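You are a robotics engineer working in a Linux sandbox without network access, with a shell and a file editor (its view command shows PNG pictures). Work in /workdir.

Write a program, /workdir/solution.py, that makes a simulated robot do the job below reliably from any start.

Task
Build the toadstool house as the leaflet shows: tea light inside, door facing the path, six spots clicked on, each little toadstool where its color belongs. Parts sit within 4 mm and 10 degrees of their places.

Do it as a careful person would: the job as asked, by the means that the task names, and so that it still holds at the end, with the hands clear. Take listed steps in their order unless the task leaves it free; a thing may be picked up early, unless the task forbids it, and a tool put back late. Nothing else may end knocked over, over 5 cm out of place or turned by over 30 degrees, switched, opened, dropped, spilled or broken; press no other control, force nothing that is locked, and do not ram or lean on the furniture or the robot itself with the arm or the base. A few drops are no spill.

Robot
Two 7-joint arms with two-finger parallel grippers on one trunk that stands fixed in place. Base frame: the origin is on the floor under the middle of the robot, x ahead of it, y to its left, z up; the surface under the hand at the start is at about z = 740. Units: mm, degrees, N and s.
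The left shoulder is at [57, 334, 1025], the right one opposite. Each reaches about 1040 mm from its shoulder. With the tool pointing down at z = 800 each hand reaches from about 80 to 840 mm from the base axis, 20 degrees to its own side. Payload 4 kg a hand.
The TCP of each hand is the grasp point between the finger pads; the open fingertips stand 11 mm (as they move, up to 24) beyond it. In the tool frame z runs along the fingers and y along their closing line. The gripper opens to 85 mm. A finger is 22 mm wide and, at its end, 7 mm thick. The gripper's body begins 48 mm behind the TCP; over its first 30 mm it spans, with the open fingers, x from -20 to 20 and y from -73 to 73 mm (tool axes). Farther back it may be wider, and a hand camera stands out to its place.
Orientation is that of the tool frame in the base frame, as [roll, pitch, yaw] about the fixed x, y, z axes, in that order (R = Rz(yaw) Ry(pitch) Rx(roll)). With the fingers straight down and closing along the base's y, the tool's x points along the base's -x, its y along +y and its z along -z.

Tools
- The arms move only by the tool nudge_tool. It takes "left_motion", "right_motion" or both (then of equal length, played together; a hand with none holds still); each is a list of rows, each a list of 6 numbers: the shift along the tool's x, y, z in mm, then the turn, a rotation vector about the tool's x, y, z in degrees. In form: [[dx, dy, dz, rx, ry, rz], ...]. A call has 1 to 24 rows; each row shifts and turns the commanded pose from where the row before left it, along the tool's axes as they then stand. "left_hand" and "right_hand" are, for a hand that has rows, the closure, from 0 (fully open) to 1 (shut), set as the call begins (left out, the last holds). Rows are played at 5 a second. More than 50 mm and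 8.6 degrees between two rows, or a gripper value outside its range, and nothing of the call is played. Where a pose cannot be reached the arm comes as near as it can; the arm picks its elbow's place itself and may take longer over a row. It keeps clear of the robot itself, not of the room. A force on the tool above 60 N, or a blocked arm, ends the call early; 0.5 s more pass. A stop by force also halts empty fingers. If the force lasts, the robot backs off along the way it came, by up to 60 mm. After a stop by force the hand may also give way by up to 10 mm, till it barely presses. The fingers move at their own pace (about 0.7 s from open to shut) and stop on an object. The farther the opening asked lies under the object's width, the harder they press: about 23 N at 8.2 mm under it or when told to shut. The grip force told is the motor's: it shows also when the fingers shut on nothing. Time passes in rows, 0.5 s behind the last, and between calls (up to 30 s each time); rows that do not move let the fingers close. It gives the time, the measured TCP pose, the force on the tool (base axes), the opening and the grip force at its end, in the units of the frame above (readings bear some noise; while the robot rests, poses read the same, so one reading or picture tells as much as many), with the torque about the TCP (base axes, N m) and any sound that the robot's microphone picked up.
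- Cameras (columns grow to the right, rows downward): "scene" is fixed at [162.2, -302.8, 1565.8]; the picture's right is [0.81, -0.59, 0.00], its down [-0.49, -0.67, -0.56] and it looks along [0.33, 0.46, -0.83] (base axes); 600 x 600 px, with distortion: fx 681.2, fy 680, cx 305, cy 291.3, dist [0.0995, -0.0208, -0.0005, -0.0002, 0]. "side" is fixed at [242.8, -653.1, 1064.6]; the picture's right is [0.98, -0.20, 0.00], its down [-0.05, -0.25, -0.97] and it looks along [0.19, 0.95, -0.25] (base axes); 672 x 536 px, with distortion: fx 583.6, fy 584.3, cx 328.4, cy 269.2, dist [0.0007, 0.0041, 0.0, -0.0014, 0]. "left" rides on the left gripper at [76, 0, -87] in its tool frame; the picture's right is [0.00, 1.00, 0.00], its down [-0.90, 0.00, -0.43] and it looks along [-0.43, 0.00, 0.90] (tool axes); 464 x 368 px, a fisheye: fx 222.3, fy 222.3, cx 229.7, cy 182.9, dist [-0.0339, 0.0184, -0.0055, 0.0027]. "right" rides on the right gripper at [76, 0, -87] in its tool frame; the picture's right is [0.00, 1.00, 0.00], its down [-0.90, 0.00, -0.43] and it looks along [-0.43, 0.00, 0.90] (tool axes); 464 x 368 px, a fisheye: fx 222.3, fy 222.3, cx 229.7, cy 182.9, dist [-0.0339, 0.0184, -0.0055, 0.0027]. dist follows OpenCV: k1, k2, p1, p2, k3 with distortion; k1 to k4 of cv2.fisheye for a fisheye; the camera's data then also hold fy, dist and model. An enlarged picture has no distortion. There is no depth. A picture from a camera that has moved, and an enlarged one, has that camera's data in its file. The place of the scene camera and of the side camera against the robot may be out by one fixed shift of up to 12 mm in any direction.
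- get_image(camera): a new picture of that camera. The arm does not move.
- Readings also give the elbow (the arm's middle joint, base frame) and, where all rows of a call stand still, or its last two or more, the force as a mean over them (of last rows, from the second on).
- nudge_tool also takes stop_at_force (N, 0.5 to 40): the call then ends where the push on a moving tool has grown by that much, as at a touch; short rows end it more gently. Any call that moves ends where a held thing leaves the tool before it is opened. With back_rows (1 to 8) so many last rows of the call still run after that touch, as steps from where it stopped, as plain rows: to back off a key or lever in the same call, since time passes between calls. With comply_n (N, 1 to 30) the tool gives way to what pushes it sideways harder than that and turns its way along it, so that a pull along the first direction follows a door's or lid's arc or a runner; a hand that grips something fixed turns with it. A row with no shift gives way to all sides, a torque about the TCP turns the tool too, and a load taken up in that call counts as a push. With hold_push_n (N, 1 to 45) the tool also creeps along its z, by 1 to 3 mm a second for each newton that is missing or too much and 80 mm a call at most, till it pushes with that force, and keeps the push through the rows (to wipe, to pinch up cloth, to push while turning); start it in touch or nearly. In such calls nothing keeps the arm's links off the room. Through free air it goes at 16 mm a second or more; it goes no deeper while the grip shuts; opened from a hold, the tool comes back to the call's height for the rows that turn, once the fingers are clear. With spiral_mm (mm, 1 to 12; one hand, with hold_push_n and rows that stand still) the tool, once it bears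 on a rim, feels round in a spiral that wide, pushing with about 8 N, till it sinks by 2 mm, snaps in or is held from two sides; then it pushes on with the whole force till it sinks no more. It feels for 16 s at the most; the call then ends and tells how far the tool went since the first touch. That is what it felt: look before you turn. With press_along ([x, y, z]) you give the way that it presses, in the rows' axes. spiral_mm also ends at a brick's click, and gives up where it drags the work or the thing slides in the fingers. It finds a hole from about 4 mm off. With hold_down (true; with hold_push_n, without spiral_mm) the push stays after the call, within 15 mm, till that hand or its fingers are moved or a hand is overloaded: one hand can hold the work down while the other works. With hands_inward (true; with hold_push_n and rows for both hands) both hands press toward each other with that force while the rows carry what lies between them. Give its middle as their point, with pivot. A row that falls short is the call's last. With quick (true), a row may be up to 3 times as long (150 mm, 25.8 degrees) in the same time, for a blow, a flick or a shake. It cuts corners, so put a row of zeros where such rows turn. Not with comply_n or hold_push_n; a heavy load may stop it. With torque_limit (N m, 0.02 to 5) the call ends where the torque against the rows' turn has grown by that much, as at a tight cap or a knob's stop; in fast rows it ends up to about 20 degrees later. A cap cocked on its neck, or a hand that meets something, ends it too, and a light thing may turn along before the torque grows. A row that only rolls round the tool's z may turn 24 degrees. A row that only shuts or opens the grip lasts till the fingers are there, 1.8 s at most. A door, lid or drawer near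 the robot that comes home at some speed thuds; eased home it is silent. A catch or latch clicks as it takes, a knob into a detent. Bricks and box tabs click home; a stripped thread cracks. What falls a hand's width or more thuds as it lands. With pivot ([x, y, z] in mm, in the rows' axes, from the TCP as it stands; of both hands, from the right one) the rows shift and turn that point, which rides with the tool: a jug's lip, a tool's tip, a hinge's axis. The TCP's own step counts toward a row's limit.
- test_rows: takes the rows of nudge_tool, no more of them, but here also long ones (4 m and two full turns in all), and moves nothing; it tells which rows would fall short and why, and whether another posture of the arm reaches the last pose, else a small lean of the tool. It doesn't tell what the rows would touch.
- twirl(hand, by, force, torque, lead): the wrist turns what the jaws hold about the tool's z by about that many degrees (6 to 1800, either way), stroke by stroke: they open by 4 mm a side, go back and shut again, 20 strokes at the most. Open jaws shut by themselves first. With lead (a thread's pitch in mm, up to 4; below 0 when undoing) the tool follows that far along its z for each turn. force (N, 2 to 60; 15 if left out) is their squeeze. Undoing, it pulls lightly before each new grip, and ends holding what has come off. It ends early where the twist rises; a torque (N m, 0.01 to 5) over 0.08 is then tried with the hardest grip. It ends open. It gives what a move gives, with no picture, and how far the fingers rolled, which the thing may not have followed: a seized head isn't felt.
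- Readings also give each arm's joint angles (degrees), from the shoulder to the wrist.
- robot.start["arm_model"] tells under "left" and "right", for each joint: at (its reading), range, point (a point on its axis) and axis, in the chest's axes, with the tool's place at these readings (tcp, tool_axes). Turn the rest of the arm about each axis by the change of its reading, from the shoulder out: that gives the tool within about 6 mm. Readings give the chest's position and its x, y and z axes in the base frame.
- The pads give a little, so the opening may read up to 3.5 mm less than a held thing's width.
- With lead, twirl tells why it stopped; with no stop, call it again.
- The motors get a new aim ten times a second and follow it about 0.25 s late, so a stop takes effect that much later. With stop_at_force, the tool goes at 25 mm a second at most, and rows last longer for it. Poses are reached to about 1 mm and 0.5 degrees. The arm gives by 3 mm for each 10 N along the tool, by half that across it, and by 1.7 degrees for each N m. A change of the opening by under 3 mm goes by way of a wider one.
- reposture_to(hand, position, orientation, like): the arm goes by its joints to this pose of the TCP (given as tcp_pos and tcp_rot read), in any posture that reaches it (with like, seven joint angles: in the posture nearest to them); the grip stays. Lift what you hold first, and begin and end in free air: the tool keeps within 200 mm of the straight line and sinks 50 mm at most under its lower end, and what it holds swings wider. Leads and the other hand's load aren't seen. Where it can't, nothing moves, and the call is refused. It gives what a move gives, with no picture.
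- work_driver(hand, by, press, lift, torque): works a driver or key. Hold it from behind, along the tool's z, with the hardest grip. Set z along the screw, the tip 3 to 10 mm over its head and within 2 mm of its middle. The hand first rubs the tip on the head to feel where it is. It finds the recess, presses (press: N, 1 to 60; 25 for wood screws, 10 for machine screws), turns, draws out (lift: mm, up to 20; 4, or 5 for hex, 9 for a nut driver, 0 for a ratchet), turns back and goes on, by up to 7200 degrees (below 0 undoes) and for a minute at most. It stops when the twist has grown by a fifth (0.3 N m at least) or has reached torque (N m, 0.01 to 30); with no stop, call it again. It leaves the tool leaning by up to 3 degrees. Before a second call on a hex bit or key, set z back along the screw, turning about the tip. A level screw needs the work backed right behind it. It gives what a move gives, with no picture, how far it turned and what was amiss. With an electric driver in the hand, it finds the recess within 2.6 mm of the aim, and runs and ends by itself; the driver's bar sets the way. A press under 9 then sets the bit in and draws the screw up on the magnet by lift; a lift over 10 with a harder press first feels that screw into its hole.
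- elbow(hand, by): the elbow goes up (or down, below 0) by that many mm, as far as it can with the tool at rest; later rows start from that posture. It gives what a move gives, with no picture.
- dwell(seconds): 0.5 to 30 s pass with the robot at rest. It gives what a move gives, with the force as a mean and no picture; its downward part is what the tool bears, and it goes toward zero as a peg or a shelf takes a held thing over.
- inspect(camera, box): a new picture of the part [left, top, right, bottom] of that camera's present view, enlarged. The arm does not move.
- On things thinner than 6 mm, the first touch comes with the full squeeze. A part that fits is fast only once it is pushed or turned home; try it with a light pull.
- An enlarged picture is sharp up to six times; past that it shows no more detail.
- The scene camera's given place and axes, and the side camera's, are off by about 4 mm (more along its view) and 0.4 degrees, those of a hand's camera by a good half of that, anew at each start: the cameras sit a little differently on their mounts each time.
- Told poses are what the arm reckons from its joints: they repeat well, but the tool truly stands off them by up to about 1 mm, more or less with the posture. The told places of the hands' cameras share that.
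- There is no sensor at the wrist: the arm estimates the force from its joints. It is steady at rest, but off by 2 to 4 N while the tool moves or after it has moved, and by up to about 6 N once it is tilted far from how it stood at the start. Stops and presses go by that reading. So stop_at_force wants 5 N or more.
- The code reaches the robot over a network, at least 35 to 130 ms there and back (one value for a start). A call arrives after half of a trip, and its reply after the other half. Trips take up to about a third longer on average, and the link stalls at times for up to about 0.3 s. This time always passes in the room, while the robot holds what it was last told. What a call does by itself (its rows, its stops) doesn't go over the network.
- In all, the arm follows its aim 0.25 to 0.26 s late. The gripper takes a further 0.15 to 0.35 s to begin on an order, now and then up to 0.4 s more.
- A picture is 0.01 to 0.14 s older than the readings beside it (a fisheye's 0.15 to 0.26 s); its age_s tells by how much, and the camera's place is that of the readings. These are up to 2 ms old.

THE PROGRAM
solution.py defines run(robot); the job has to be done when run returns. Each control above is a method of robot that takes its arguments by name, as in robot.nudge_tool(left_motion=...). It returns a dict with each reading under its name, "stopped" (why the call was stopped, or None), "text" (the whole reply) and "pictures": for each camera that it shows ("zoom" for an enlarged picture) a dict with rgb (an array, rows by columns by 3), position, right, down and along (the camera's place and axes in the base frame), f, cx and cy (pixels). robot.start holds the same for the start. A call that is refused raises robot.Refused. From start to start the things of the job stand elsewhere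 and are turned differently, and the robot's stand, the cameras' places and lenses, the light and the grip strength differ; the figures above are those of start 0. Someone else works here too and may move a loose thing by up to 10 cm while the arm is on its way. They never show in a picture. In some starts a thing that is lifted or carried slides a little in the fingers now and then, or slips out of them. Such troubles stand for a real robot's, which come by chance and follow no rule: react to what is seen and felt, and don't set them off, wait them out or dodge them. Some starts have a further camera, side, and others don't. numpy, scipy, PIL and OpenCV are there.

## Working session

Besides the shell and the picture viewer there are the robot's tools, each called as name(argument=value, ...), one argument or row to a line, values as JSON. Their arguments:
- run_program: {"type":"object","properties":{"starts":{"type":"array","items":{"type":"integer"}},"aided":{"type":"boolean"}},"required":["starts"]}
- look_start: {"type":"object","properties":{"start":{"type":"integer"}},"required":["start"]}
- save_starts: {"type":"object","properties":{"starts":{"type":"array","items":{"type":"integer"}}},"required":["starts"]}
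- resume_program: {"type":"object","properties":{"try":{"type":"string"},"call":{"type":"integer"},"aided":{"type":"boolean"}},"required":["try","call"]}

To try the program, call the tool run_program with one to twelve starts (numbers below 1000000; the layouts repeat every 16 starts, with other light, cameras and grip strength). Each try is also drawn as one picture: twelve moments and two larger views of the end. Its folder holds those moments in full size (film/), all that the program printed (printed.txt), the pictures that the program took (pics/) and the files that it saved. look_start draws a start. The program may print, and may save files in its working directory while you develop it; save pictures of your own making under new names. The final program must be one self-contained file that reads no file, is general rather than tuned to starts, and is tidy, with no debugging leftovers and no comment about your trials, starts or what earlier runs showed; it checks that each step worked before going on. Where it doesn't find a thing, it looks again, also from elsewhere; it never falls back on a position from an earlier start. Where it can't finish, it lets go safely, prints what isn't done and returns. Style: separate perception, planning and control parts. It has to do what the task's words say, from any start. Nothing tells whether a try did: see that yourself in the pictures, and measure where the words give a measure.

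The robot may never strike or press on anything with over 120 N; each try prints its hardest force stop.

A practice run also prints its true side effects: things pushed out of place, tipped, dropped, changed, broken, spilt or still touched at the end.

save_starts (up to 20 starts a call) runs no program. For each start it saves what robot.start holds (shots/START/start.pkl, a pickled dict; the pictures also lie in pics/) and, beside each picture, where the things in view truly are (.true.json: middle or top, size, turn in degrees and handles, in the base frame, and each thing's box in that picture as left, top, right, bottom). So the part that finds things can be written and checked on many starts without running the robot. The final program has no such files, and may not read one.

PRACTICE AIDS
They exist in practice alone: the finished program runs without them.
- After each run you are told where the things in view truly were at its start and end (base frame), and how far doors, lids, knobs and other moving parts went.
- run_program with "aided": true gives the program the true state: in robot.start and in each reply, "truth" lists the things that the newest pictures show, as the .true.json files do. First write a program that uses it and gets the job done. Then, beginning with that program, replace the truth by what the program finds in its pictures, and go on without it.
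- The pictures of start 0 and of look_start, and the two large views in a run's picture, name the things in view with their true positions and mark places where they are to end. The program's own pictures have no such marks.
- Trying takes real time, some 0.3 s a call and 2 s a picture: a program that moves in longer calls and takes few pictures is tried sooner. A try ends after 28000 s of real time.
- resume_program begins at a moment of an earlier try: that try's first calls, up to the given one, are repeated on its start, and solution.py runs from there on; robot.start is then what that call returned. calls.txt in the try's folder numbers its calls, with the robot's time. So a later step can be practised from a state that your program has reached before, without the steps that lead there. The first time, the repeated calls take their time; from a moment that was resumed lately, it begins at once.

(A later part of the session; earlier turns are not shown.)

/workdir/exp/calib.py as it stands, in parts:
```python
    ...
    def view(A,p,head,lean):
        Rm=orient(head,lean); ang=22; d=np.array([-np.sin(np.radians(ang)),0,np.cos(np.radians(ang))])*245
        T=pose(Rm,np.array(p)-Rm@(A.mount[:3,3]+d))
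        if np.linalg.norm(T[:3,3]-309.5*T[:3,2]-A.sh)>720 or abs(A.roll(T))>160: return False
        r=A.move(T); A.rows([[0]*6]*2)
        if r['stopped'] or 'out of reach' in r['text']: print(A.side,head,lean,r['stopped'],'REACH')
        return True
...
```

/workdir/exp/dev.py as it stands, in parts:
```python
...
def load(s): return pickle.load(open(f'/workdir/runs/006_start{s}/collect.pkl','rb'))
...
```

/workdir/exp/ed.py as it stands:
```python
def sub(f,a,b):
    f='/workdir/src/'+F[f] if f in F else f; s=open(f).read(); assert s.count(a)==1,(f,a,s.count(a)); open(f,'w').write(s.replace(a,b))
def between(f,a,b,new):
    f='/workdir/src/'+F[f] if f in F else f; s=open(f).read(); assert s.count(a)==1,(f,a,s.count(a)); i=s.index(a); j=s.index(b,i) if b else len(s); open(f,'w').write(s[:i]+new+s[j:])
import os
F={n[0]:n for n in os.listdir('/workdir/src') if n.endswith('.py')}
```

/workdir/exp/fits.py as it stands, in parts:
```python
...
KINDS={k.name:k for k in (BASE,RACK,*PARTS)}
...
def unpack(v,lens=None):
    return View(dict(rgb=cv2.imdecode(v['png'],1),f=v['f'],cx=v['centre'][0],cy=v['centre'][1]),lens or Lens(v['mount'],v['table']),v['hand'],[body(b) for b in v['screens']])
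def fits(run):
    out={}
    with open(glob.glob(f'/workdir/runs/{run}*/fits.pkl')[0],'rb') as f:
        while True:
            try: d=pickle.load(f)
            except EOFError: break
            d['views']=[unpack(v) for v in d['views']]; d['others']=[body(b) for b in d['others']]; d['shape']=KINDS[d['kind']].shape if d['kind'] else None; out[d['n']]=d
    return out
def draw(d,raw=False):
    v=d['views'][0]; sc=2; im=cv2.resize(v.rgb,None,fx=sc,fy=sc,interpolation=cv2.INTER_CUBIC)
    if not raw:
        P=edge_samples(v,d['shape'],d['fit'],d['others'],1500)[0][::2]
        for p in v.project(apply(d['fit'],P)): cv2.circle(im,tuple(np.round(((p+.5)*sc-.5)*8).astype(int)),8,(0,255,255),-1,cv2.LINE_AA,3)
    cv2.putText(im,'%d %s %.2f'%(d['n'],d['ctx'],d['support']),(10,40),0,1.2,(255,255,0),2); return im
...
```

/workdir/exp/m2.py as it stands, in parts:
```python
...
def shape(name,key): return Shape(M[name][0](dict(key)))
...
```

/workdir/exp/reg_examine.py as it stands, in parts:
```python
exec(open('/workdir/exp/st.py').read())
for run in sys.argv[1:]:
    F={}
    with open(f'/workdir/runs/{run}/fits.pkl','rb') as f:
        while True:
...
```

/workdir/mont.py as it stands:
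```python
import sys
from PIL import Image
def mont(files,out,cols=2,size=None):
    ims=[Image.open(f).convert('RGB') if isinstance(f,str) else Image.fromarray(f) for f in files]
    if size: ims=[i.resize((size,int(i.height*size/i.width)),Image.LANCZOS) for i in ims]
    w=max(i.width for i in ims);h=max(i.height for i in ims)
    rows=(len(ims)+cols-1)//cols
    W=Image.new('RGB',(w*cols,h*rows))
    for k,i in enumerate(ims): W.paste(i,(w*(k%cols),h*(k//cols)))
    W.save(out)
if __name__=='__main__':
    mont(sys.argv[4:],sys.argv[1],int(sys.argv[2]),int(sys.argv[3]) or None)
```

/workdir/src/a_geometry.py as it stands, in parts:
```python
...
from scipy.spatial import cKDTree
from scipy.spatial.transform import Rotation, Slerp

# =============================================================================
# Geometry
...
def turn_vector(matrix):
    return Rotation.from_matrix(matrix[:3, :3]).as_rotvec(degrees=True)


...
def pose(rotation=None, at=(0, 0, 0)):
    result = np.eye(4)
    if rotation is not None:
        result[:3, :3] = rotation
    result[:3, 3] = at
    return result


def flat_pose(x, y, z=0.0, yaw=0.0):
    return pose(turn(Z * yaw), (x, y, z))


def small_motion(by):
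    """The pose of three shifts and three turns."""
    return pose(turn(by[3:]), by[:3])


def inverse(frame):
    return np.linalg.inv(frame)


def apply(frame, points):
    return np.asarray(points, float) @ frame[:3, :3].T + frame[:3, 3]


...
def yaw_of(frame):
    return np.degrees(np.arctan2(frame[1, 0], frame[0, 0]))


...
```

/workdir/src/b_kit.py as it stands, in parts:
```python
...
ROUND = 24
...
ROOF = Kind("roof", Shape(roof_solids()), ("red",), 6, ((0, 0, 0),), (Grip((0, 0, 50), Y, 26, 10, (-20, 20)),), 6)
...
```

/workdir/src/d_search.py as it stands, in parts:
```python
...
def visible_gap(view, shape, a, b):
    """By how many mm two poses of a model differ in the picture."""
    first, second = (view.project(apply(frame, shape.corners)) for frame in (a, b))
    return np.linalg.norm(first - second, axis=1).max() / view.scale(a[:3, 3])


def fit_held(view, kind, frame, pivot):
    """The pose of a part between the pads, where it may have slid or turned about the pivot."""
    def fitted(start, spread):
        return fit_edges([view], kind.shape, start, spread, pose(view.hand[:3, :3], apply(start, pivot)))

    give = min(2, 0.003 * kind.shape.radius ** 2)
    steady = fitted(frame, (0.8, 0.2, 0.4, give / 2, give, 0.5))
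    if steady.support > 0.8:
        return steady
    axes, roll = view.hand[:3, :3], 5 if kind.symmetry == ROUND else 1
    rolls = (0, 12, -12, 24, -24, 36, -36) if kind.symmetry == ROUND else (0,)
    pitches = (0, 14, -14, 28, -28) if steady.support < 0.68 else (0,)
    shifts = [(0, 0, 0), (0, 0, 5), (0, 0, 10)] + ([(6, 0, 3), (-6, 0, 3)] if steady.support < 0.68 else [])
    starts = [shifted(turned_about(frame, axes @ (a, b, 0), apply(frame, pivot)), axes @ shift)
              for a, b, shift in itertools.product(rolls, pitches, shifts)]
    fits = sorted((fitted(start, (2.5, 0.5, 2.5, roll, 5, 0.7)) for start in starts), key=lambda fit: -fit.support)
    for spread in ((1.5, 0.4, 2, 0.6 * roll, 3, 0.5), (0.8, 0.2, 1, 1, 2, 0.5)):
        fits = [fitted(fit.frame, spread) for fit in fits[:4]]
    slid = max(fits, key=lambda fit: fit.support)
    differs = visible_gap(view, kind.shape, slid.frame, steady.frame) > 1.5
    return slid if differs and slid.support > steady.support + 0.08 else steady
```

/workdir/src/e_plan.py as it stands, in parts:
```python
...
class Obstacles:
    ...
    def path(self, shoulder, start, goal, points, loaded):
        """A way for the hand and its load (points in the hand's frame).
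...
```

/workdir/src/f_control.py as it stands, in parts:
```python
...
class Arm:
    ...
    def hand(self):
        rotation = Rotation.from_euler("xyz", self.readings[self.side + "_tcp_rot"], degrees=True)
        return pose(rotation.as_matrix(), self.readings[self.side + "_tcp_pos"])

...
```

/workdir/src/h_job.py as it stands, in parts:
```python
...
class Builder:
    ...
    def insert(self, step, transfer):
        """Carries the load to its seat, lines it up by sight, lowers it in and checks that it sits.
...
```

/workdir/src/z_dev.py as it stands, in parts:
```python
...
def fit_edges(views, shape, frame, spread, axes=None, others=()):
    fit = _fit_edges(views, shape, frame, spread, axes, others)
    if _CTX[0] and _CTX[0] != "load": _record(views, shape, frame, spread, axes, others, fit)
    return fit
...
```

View /tmp/o.png

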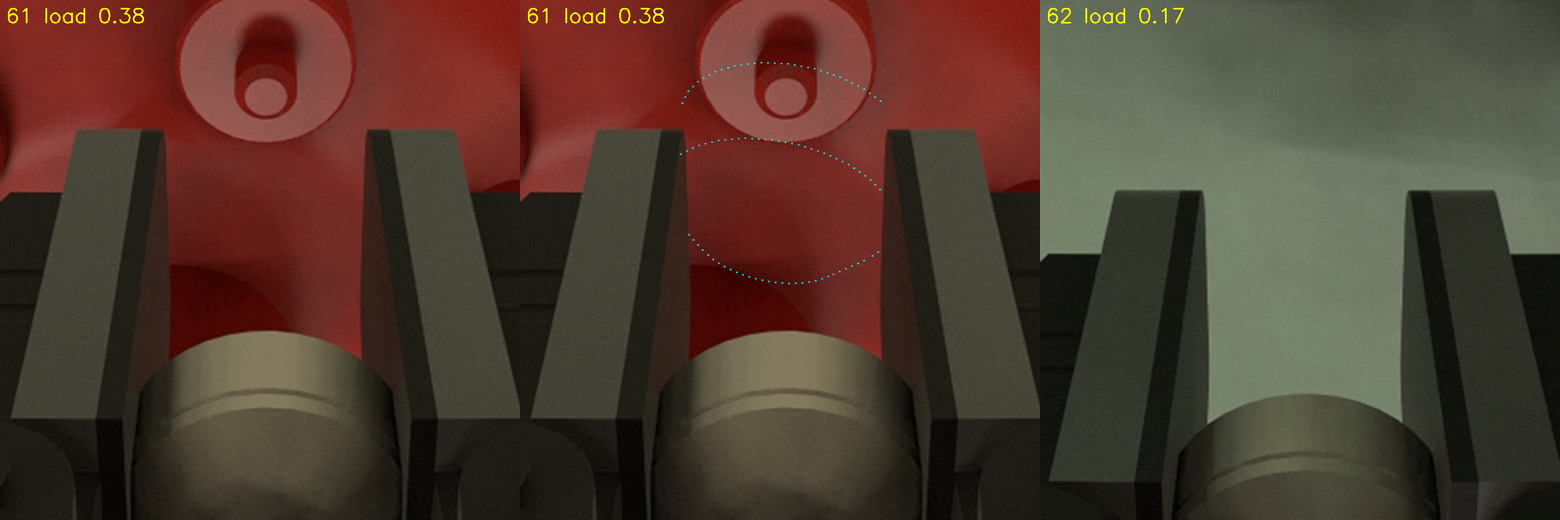

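```bash
cd /workdir; cat exp/dev.py | head -20; cat > exp/weak_loads.py <<'E'
exec(open('/workdir/exp/st.py').read())
out=[]
for run in sorted(glob.glob('/workdir/runs/01[2-9]_*')+glob.glob('/workdir/runs/02*_*')):
    run=os.path.basename(run)
    if not os.path.exists(f'/workdir/runs/{run}/fits.pkl'): continue
    with open(f'/workdir/runs/{run}/fits.pkl','rb') as f:
        while True:
            try: d=pickle.load(f)
            except EOFError: break
            if d['ctx']=='load' and 'pivot' in d: out.append((run,d))
pickle.dump(out,open('/tmp/loads.pkl','wb'))
import collections
by=collections.defaultdict(list)
for r,d in out: by[d['kind']].append(d['support'])
for k,v in by.items(): print(k,len(v),np.percentile(v,[0,5,25,50,75]).round(2))
print([(r[1:].replace('_start',':'),d['n'],d['kind'][:5],round(float(d['support']),2)) for r,d in out if d['support']<0.66])
E
OMP_NUM_THREADS=1 python3 exp/weak_loads.py
```

```text
import sys,pickle,glob,json,time; sys.path.insert(0,'/workdir')
for _f in sorted(glob.glob('/workdir/src/[a-y]_*.py')): exec(compile(open(_f).read(),_f,'exec'))
from mont import mont
np.set_printoptions(precision=2,suppress=True,linewidth=170)
def overlay(view,bodies,sc=2):
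    im=cv2.resize(view.rgb,None,fx=sc,fy=sc,interpolation=cv2.INTER_CUBIC)
    for k,(shape,frame) in enumerate(bodies):
        P=edge_samples(view,shape,frame,bodies[:k]+bodies[k+1:],1500)[0]
        for p in view.project(apply(frame,P)): cv2.circle(im,tuple(np.round(((p+.5)*sc-.5)*8).astype(int)),5,(0,255,255),-1,cv2.LINE_AA,3)
    return im
def truth(s):
    out={}
    for f in glob.glob(f'/workdir/shots/{s%16}/pics/*.true.json'):
        for t in json.load(open(f))['things']: out[(t['name'],tuple(t['centre']))]=t
    return list(out.values())
NAMES={'garden base':BASE,'battery tea light':TEA_LIGHT,'house wall':WALL,'door panel':DOOR,'window panel':WINDOW,'toadstool roof':ROOF,'chimney':CHIMNEY}
def kind_of(t):
    n=t['name']
    if n in NAMES: return NAMES[n]
    if n=='little toadstool': return TOADSTOOLS[{46:'orange',40:'yellow',36:'purple'}[int(t['size'][2])]]
tea light 55 [0.82 0.84 0.88 0.89 0.91]
wall 50 [0.73 0.75 0.81 0.82 0.85]
window 115 [0.7  0.8  0.87 0.9  0.93]
door 52 [0.81 0.83 0.88 0.9  0.93]
roof 65 [0.55 0.57 0.63 0.89 0.91]
spot 334 [0.17 0.72 0.9  0.96 0.98]
chimney 75 [0.74 0.77 0.83 0.89 0.92]
purple toadstool 49 [0.7  0.77 0.83 0.85 0.88]
yellow toadstool 51 [0.65 0.73 0.78 0.83 0.88]
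orange toadstool 52 [0.63 0.69 0.83 0.86 0.93]
fence 106 [0.44 0.67 0.72 0.77 0.9 ]
[('13:14', 105, 'fence', 0.64), ('13:3', 64, 'spot', 0.52), ('13:3', 65, 'spot', 0.53), ('13:3', 85, 'spot', 0.62), ('13:9', 37, 'roof', 0.64), ('13:9', 38, 'roof', 0.66), ('14:21', 43, 'roof', 0.6), ('14:21', 44, 'roof', 0.59), ('14:21', 46, 'roof', 0.62), ('14:21', 48, 'roof', 0.61), ('14:21', 50, 'roof', 0.61), ('14:21', 52, 'roof', 0.57), ('14:21', 54, 'roof', 0.63), ('14:21', 56, 'roof', 0.59), ('14:21', 58, 'roof', 0.57), ('14:21', 60, 'roof', 0.56), ('14:21', 61, 'roof', 0.55), ('14:21', 125, 'yello', 0.65), ('14:26', 105, 'orang', 0.63), ('14:26', 109, 'orang', 0.66), ('14:31', 86, 'spot', 0.52), ('14:31', 88, 'spot', 0.54), ('14:31', 90, 'spot', 0.52), ('14:31', 115, 'spot', 0.63), ('14:31', 116, 'spot', 0.64), ('17:20', 120, 'fence', 0.44), ('17:20', 121, 'fence', 0.5), ('17:20', 122, 'fence', 0.49), ('17:28', 35, 'roof', 0.61), ('17:28', 36, 'roof', 0.63), ('17:28', 38, 'roof', 0.63), ('17:28', 61, 'spot', 0.38), ('17:28', 62, 'spot', 0.17), ('17:28', 63, 'spot', 0.21), ('17:28', 64, 'spot', 0.29), ('17:39', 33, 'roof', 0.56), ('17:39', 34, 'roof', 0.58), ('17:39', 36, 'roof', 0.61), ('17:39', 38, 'roof', 0.59), ('17:39', 40, 'roof', 0.6)]
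```

```bash
cd /workdir; cat > exp/loadview.py <<'E'
exec(open('/workdir/exp/st.py').read())
L=pickle.load(open('/tmp/loads.pkl','rb'))
def get(tag,n):
    d=dict(next(d for r,d in L if r[1:].replace('_start',':')==tag and d['n']==n)); d['views']=[unpack(v) for v in d['views']]; d['shape']=KINDS[d['kind']].shape; d['others']=[]; return d
E
cat > /tmp/t.py <<'E'
exec(open('/workdir/exp/loadview.py').read())
mont([draw(get(*a)) for a in [('13:3',64),('14:31',86),('14:31',115),('17:20',120),('13:14',105),('14:26',105),('14:21',43),('13:9',37)]],'/tmp/o.png',4,450)
E
OMP_NUM_THREADS=1 python3 /tmp/t.py
```

```text
(no output)
```

View /tmp/o.png

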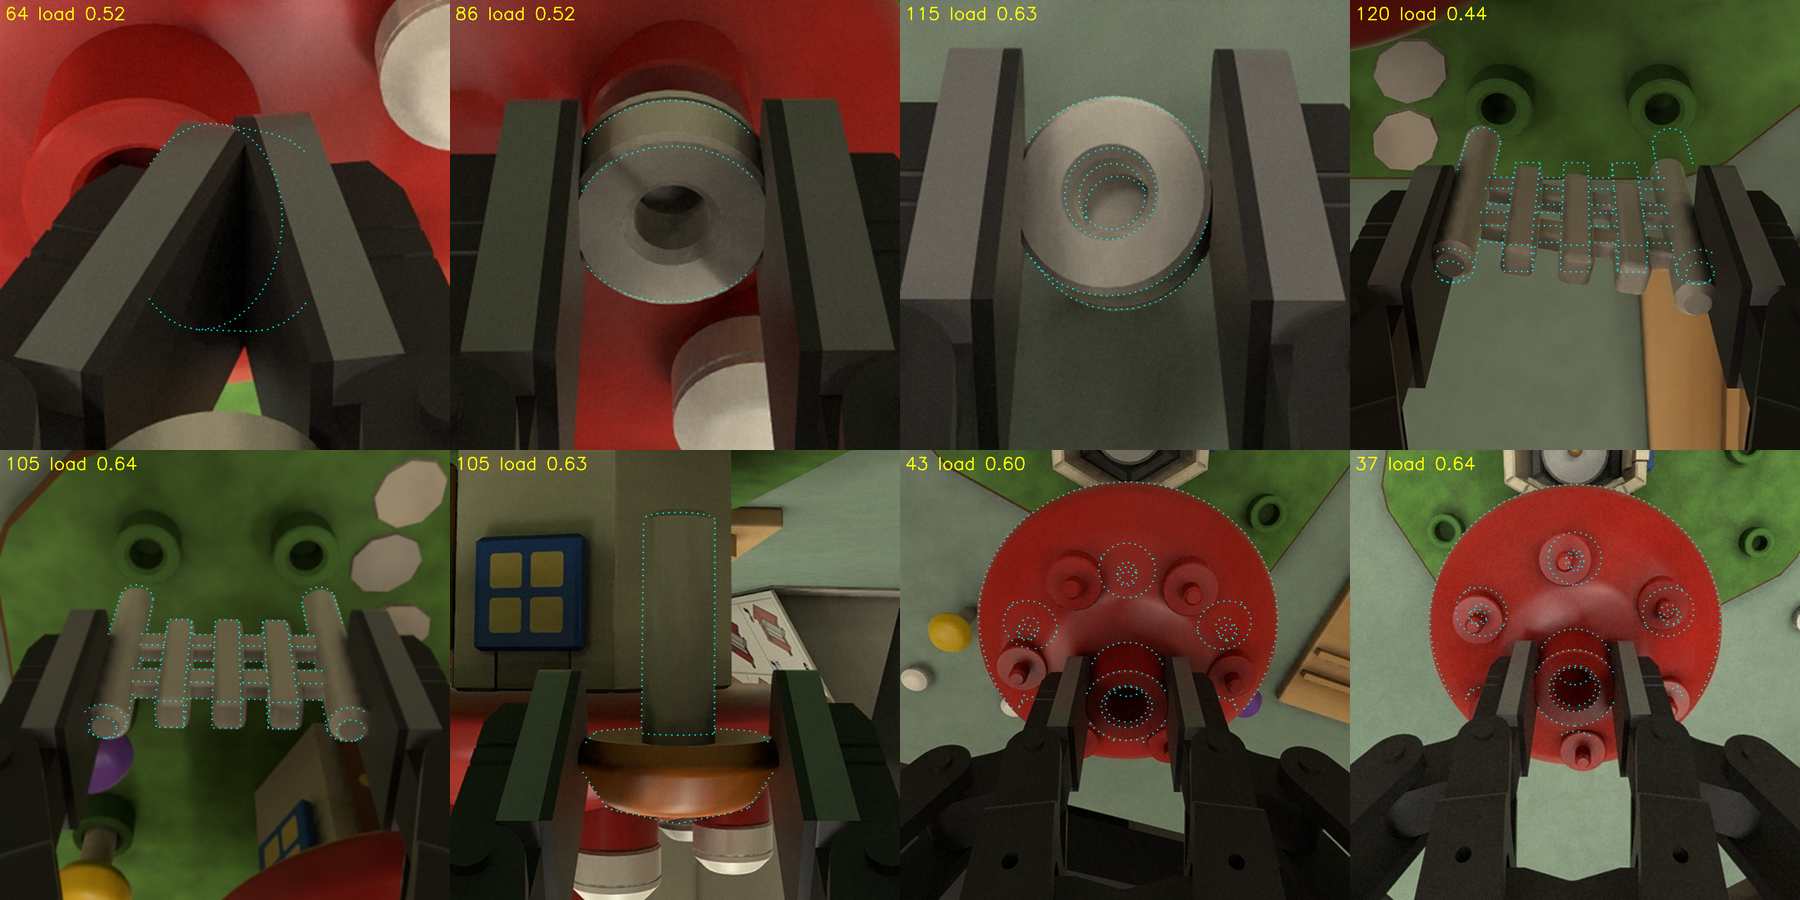

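```bash
cd /workdir; cat > /tmp/e.py <<'E'
exec(open('/workdir/exp/ed.py').read())
between('d','def fit_held(view, kind, frame, pivot):',None,'''SLIDES = qmc.Halton(6, scramble=False).random(241)[1:] * 2 - 1


def fit_held(view, kind, frame, pivot):
    """The pose of a part between the pads, where it may have slid or turned about the pivot."""
    def grip(start):
        return pose(view.hand[:3, :3], apply(start, pivot))

    def fitted(start, spread):
        return fit_edges([view], kind.shape, start, spread, grip(start))

    def searched(slides):
        starts = [grip(frame) @ small_motion(slide) @ inverse(grip(frame)) @ frame for slide in slides]
        fits = [fitted(start, (2.5, 0.5, 2.5, min(roll, 15) / 3, 5, min(spin, 9) / 3)) for start in starts]
        for spread in ((1.5, 0.4, 2, min(roll, 15) / 5, 3, min(spin, 9) / 5), (0.8, 0.2, 1, 1, 2, min(spin, 1))):
            fits = [fitted(fit.frame, spread) for fit in sorted(fits, key=lambda fit: -fit.support)[:4]]
        return max(fits, key=lambda fit: fit.support)

    roll, spin = (36, 1) if kind.symmetry == ROUND else (10, 30) if kind is ROOF else (10, 8)
    give = min(2, 0.003 * kind.shape.radius ** 2)
    best = steady = fitted(frame, (0.8, 0.2, 0.4, give / 2, give, 1.5 if kind is ROOF else 0.5))
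    slight = np.vstack([np.zeros(6), SLIDES[:24] * (2, 0, 6, roll, 4, spin / 3) + (0, 0, 4, 0, 0, 0)])
    for enough, slides in ((0.8, slight), (0.68, SLIDES * (13, 0, 13, roll, 32, spin))):
        if best.support < enough:
            slid = searched(slides)
            differs = visible_gap(view, kind.shape, slid.frame, steady.frame) > 1.5
            best = slid if differs and slid.support > max(best.support, steady.support + 0.08) else best
    return best
''')
sub('a','from scipy.spatial.transform import Rotation, Slerp\n','from scipy.spatial.transform import Rotation, Slerp\nfrom scipy.stats import qmc\n')
E
python3 /tmp/e.py; cat > /tmp/t.py <<'E'
exec(open('/workdir/exp/loadview.py').read())
ims=[]
cases=[('13:3',64),('14:31',86),('14:31',115),('17:20',120),('13:14',105),('14:26',105),('14:21',43),('13:9',37),('17:28',35),('17:28',61),('17:39',33),('13:3',85),('14:21',125),('17:20',122)]
for a in cases[int(sys.argv[1])::2]:
    d=get(*a); t=time.time(); f=fit_held(d['views'][0],KINDS[d['kind']],d['frame'],d['pivot']); m=inverse(d['axes'])@f.frame@inverse(d['frame'])@d['axes']
    print(a,d['kind'],'%.2f -> %.2f'%(d['support'],f.support),m[:3,3],turn_vector(m),'%.0fs'%(time.time()-t)); d['fit'],d['support']=f.frame,f.support; ims.append(draw(d))
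pickle.dump(ims,open('/tmp/ims%s.pkl'%sys.argv[1],'wb'))
E
export OMP_NUM_THREADS=1; python3 /tmp/t.py 0 & python3 /tmp/t.py 1; wait; python3 -c "
import pickle,sys; sys.path.insert(0,'/workdir'); from mont import mont
mont(pickle.load(open('/tmp/ims0.pkl','rb'))+pickle.load(open('/tmp/ims1.pkl','rb')),'/tmp/o.png',5,360)"
```

```text
('13:3', 64) spot 0.52 -> 0.52 [-6.1  -0.65  6.15] [-42.69 -35.85   1.49] 14s
('14:31', 115) spot 0.63 -> 0.52 [ 0.66 -0.22  0.34] [-0.    0.04 -0.04] 18s
('13:14', 105) fence 0.64 -> 0.64 [-0.    0.4  -0.07] [-0.41  0.24 -0.23] 20s
('14:21', 43) roof 0.60 -> 0.92 [-0.25  0.13 -0.23] [  0.14  -0.21 -27.07] 20s
('17:28', 35) roof 0.61 -> 0.89 [ 0.18  0.09 -0.08] [-0.01  0.44 -4.33] 0s
('17:39', 33) roof 0.56 -> 0.82 [ 0.18 -0.03 -0.1 ] [-0.1   0.24  4.26] 0s
('14:21', 125) yellow toadstool 0.65 -> 0.65 [ 0.41  0.13 -0.13] [-0.03  0.22  0.06] 16s
('14:31', 86) spot 0.52 -> 0.52 [ 0.31 -0.02 -0.56] [ 0.01 -0.29 -0.01] 14s
('17:20', 120) fence 0.44 -> 0.85 [ 0.35  0.23 -1.69] [ 0.01 -0.11 11.71] 21s
('14:26', 105) orange toadstool 0.63 -> 0.63 [-0.11  0.2   0.07] [-0.37 -1.52  0.21] 18s
('13:9', 37) roof 0.64 -> 0.90 [ 0.13 -0.09 -0.11] [ 0.76 -0.13 -4.38] 0s
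('17:28', 61) spot 0.38 -> 0.90 [-14.05   0.23  -8.82] [ 0.41 13.12  0.68] 15s
('13:3', 85) spot 0.62 -> 0.62 [-0.42 -0.21  0.13] [-0.   -0.23 -0.02] 11s
('17:20', 122) fence 0.49 -> 0.66 [ 0.53 -0.27 -2.94] [-2.29  9.93 10.39] 16s
```

View /tmp/o.png

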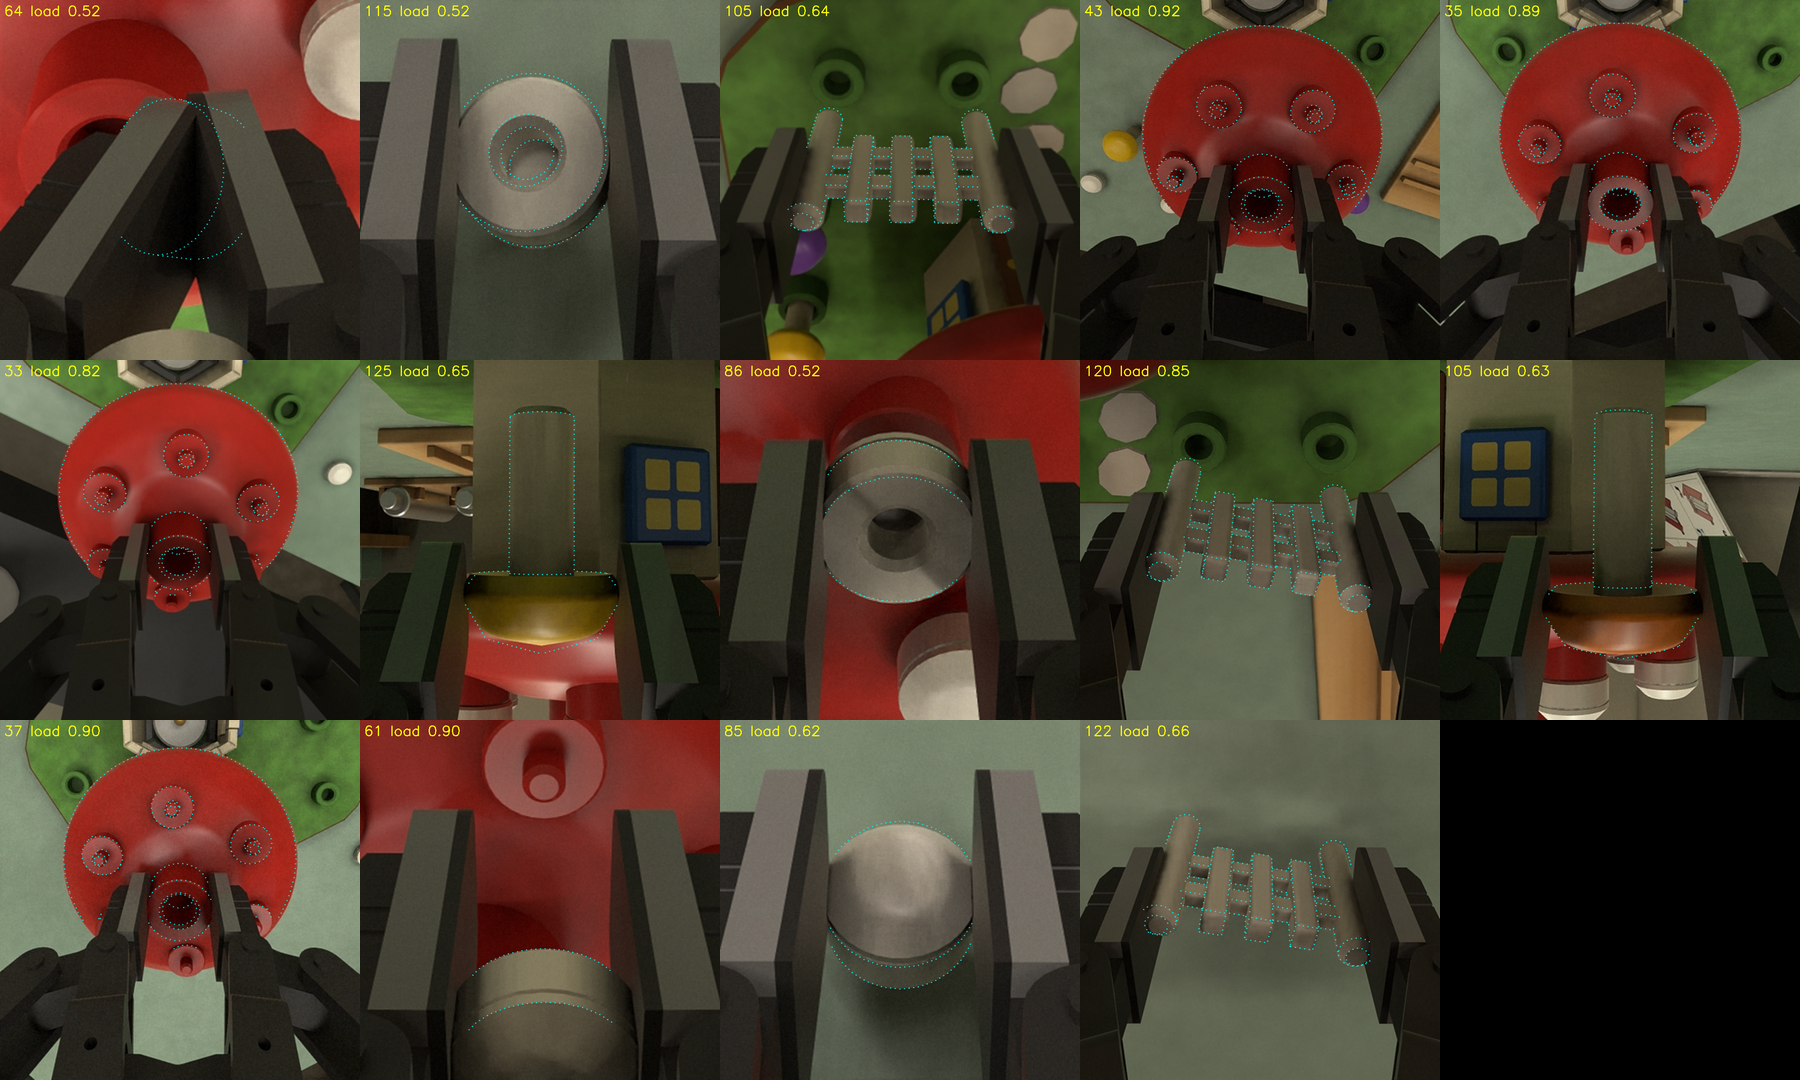

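```bash
cd /workdir; cat > /tmp/t.py <<'E'
exec(open('/workdir/exp/st.py').read())
for run in ('017_start39','017_start28','013_start9','017_start20'):
    F=fits(run); print(run)
    for n,d in F.items():
        if d['ctx']=='anchor' and d['kind']=='roof' and d['spread'][0]>1 or d['ctx']=='seated' and d['kind']=='roof':
            r=[]
            for spin in (0,2.5,-2.5):
                f=fit_edges(d['views'],d['shape'],d['frame']@flat_pose(0,0,0,spin),d['spread'],d['axes'],d['others']); m=inverse(d['frame'])@f.frame
                r.append('%.2f (%.1f %.1f yaw %.1f)'%(f.support,*m[:2,3],yaw_of(m)))
            print('  ',n,d['ctx'],*r)
E
OMP_NUM_THREADS=1 python3 /tmp/t.py
```

```text
017_start39
   42 seated 0.90 (-0.5 -0.7 yaw -4.8) 0.58 (-0.5 -0.6 yaw 2.2) 0.91 (-0.5 -0.6 yaw -4.9)
   44 anchor 0.68 (0.2 -0.3 yaw -2.6) 0.60 (0.3 -0.2 yaw 3.3) 0.88 (0.2 -0.3 yaw -4.7)
   50 anchor 0.90 (-0.1 0.5 yaw -0.7) 0.90 (-0.1 0.5 yaw -0.5) 0.92 (-0.1 0.5 yaw -1.0)
   56 anchor 0.90 (0.2 0.2 yaw 0.2) 0.90 (0.2 0.2 yaw 0.5) 0.93 (0.1 0.2 yaw -0.0)
   62 anchor 0.86 (-0.7 -0.3 yaw 0.0) 0.83 (-0.7 -0.2 yaw 0.9) 0.83 (-0.6 -0.4 yaw -0.8)
   68 anchor 0.91 (0.3 -0.4 yaw 0.2) 0.93 (0.2 -0.5 yaw 0.5) 0.88 (0.3 -0.4 yaw -0.1)
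   74 anchor 0.90 (0.8 -0.2 yaw -0.4) 0.86 (0.8 -0.2 yaw 0.9) 0.89 (0.8 -0.2 yaw -1.1)
017_start28
   40 seated 0.92 (0.0 -0.2 yaw 4.6) 0.91 (0.1 -0.1 yaw 4.7) 0.59 (0.0 -0.2 yaw -3.6)
   42 anchor 0.58 (0.1 -0.0 yaw 2.8) 0.83 (0.1 -0.1 yaw 4.6) 0.51 (0.1 -0.0 yaw -3.4)
   48 anchor 0.80 (-0.3 -0.7 yaw 0.6) 0.81 (-0.3 -0.7 yaw 0.8) 0.80 (-0.3 -0.7 yaw 0.4)
   54 anchor 0.88 (0.3 0.6 yaw -0.0) 0.88 (0.3 0.7 yaw 0.3) 0.86 (0.3 0.6 yaw -0.4)
   60 anchor 0.81 (-0.6 -0.1 yaw 0.3) 0.79 (-0.7 -0.0 yaw 0.9) 0.79 (-0.6 -0.3 yaw -0.5)
   66 anchor 0.85 (-0.4 0.1 yaw 0.1) 0.82 (-0.5 0.2 yaw 0.8) 0.83 (-0.2 -0.1 yaw -0.8)
   72 anchor 0.73 (1.1 -0.2 yaw -0.5) 0.73 (1.0 -0.2 yaw -0.1) 0.73 (1.1 -0.1 yaw -0.9)
   78 anchor 0.89 (0.4 0.3 yaw 0.1) 0.84 (0.4 0.3 yaw 0.5) 0.89 (0.5 0.3 yaw -0.6)
   84 anchor 0.92 (0.3 -0.3 yaw -0.1) 0.89 (0.3 -0.3 yaw 2.5) 0.90 (0.3 -0.3 yaw -3.7)
013_start9
   40 seated 0.90 (0.3 -0.7 yaw 4.5) 0.94 (0.2 -0.6 yaw 4.6) 0.69 (0.1 -0.8 yaw -4.1)
   42 anchor 0.57 (0.0 0.1 yaw 3.2) 0.82 (-0.1 0.1 yaw 4.5) 0.52 (-0.1 0.1 yaw -2.8)
   48 anchor 0.80 (-0.4 0.2 yaw 0.4) 0.81 (-0.4 0.2 yaw 0.6) 0.79 (-0.4 0.1 yaw 0.2)
   54 anchor 0.89 (-0.1 0.1 yaw 0.2) 0.86 (-0.1 0.1 yaw 0.4) 0.88 (-0.1 0.1 yaw -0.2)
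   61 anchor 0.89 (-0.4 -0.5 yaw -0.0) 0.84 (-0.4 -0.4 yaw 0.3) 0.87 (-0.4 -0.5 yaw -0.4)
   67 anchor 0.89 (0.8 0.9 yaw -0.2) 0.89 (0.8 0.9 yaw 0.2) 0.91 (0.8 0.9 yaw -0.6)
   73 anchor 0.82 (-0.2 -0.3 yaw -0.2) 0.80 (-0.2 -0.3 yaw 2.3) 0.79 (-0.2 -0.3 yaw -2.0)
   79 anchor 0.82 (0.2 0.7 yaw 0.1) 0.83 (0.2 0.7 yaw 2.1) 0.81 (0.3 0.6 yaw -2.1)
017_start20
   40 seated 0.93 (-1.1 -0.0 yaw -0.2) 0.92 (-1.1 0.0 yaw -0.1) 0.92 (-1.0 -0.1 yaw -0.3)
   42 anchor 0.84 (-0.4 0.3 yaw -0.3) 0.85 (-0.4 0.2 yaw -0.2) 0.88 (-0.4 0.2 yaw -0.5)
   48 anchor 0.92 (-0.2 0.4 yaw 0.1) 0.93 (-0.2 0.4 yaw 0.3) 0.93 (-0.2 0.4 yaw -0.1)
   54 anchor 0.85 (0.1 0.2 yaw 0.5) 0.80 (0.1 0.3 yaw 0.9) 0.87 (0.1 0.2 yaw 0.1)
   60 anchor 0.88 (-0.3 -0.1 yaw 0.2) 0.84 (-0.3 -0.1 yaw 0.6) 0.88 (-0.3 -0.1 yaw -0.2)
   66 anchor 0.92 (-0.0 -0.7 yaw -0.5) 0.90 (-0.1 -0.7 yaw -0.1) 0.86 (0.0 -0.7 yaw -0.9)
   72 anchor 0.69 (0.6 0.4 yaw -0.2) 0.68 (0.6 0.4 yaw 0.4) 0.66 (0.7 0.4 yaw -1.0)
   78 anchor 0.75 (-0.1 -0.1 yaw 0.1) 0.74 (-0.1 -0.1 yaw 1.4) 0.78 (-0.2 -0.1 yaw -1.5)
```

```bash
cd /workdir; cat > /tmp/t.py <<'E'
exec(open('/workdir/exp/st.py').read())
F=fits('017_start20')
for n,d in F.items():
    if d['kind']=='orange toadstool' and d['ctx'] in('load','seated'):
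        H=d['views'][0].hand; ih=inverse(H)@d['fit']
        print(n,d['ctx'],'%.2f'%d['support'],'foot in hand',ih[:3,3],'axis',ih[:3,2],'hand x',H[:3,0],'z',H[:3,2],'foot',d['fit'][:3,3])
E
OMP_NUM_THREADS=1 python3 /tmp/t.py; grep -n "PRESS" runs/017_start20/log.txt | tail -9;  grep -c "PRESS False" runs/01[347]*/log.txt
```

```text
99 load 0.75 foot in hand [26.45 -0.05 43.04] axis [-0.72  0.   -0.69] hand x [-0.63 -0.31 -0.71] z [ 0.64  0.31 -0.71] foot [414.45 103.62 784.29]
100 load 0.83 foot in hand [26.76 -0.07 42.73] axis [-0.73  0.   -0.69] hand x [-0.63 -0.3  -0.72] z [ 0.65  0.31 -0.69] foot [414.68 103.61 767.29]
102 load 0.80 foot in hand [26.87 -0.04 42.65] axis [-0.73  0.   -0.68] hand x [-0.62 -0.3  -0.73] z [ 0.65  0.32 -0.69] foot [414.39 104.54 766.78]
104 load 0.83 foot in hand [26.86 -0.05 42.64] axis [-0.73  0.   -0.68] hand x [-0.62 -0.29 -0.72] z [ 0.65  0.32 -0.69] foot [414.8  104.44 766.94]
106 load 0.83 foot in hand [26.47 -0.01 42.95] axis [-0.72  0.   -0.69] hand x [-0.62 -0.3  -0.73] z [ 0.65  0.32 -0.68] foot [415.47 102.46 766.5 ]
108 load 0.80 foot in hand [26.52 -0.01 42.93] axis [-0.72  0.   -0.69] hand x [-0.63 -0.29 -0.72] z [ 0.65  0.31 -0.7 ] foot [415.2  105.2  766.79]
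110 seated 0.90 foot in hand [68.11  0.2  85.37] axis [-0.72  0.01 -0.69] hand x [-0.63 -0.29 -0.72] z [ 0.65  0.31 -0.69] foot [414.45 104.29 753.05]
415:1673 c424    PRESS True [ 0.07  0.68 -0.63] 
438:1726 c444    PRESS True [ 0.37 -0.64 -0.19] 
506:1997 c524    PRESS False [-0.27  0.57 14.58] 
515:2011 c530    PRESS False [ 0.55  0.4  14.93] 
524:2023 c536    PRESS False [ 0.38 -0.6  14.4 ] 
533:2036 c542    PRESS False [ 0.04  0.46 14.81] 
539:2047 c546    PRESS True [-0.45 -0.58  0.83] 
597:2279 c615    PRESS True [ 0.31  0.4  -0.09] 
780:3111 c821    PRESS True [-0.2  -0.24 -0.05] 
runs/013_start1/log.txt:0
runs/013_start11/log.txt:0
runs/013_start13/log.txt:0
runs/013_start14/log.txt:0
runs/013_start2/log.txt:0
runs/013_start3/log.txt:0
runs/013_start8/log.txt:0
runs/013_start9/log.txt:0
runs/014_start16/log.txt:0
runs/014_start21/log.txt:8
runs/014_start22/log.txt:0
runs/014_start23/log.txt:0
runs/014_start26/log.txt:0
runs/014_start31/log.txt:7
runs/017_start20/log.txt:4
runs/017_start22/log.txt:0
runs/017_start23/log.txt:0
runs/017_start28/log.txt:1
runs/017_start30/log.txt:0
runs/017_start39/log.txt:3
```

```bash
cd /workdir; sed -n '499,515p;534,540p' runs/017_start20/log.txt | sed 's/chain.*//; s/J \[[^]]*\]//' | cut -c1-200
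```

```text
1987 c520    fit101 anchor garden base sup 0.59 n 331 [ 0.21 -0.02 -0.29] [-0.05  0.03  0.16]
1988 c521    l 1 {} [403.8  98.1 816.6]  w 30.4 F [ 0.  -3.3 -0.4] 
1991 c522    l 8 {'stop_at_force': 8.0} [403.7  97.9 812. ]  w 30.4 F [ 0.7 -1.9  0. ] stopped: stopped in row 4 (left hand): TOUCH 
1991 c522       left [ 0.23 -0.43 15.88] 0.41
1995 c523    l 7 {'stop_at_force': 14} [403.7  98.  812.1]  w 30.4 F [ 0.6 -3.5  2.8] stopped: stopped in row 4 (left hand): TOUCH 
1995 c523       left [ 0.23 -0.33 17.78] 0.13
1997 c524    l 2 {'stop_at_force': 15} [403.2  98.9 815.6]  w 30.4 F [ 1.  -2.7 -0.2] 
1997 c524    PRESS False [-0.27  0.57 14.58] 
1998 c525    fit102 load orange toadstool sup 0.80 n 316 [0.32 0.08 0.3 ] [ 0.21  1.8  -0.06]
2000 c526    fit103 anchor garden base sup 0.60 n 326 [-0.17  0.15 -0.41] [-0.02  0.01  0.03]
2002 c527    l 1 {} [403.2  98.9 815.6]  w 30.4 F [ 0.6 -3.3  0.3] 
2005 c528    l 8 {'stop_at_force': 8.0} [403.   99.1 812.6]  w 30.4 F [-1.6 -2.1  1.5] stopped: stopped in row 4 (left hand): TOUCH 
2005 c528       left [-0.25  0.7  16.63] 0.39
2009 c529    l 8 {'stop_at_force': 14} [402.6  98.  812. ]  w 30.4 F [-2.7 -2.9  1.3] stopped: stopped in row 4 (left hand): TOUCH 
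2009 c529       left [-0.65 -0.4  17.83] 0.12
2011 c530    l 2 {'stop_at_force': 15} [403.8  98.8 815.8]  w 30.4 F [-0.4 -2.4  0.2] 
2011 c530    PRESS False [ 0.55  0.4  14.93] 
2038 c543    fit108 load orange toadstool sup 0.80 n 315 [0.18 0.08 0.36] [ 0.16  1.32 -0.04]
2039 c544    fit109 anchor garden base sup 0.59 n 334 [-0.1  -0.   -0.46] [-0.03  0.02 -0.03]
2040 c545    l 1 {} [402.1  99.  815.8]  w 30.4 F [-1.5 -3.1  0. ] 
2047 c546    l 8 {'stop_at_force': 8.0} [401.5  97.6 801.7]  w 30.4 F [ 0.1 -1.3  1.4] stopped: stopped in row 8 (left hand): TOUCH 
2047 c546       left [-0.45 -0.58  5.73] 0.28
2047 c546    PRESS True [-0.45 -0.58  0.83] 
2051 c547    l 4 {'left_hand': 0.57} [401.5  97.6 801.7]  w 36.7 F [ 0.2 -1.3  1. ] 
```

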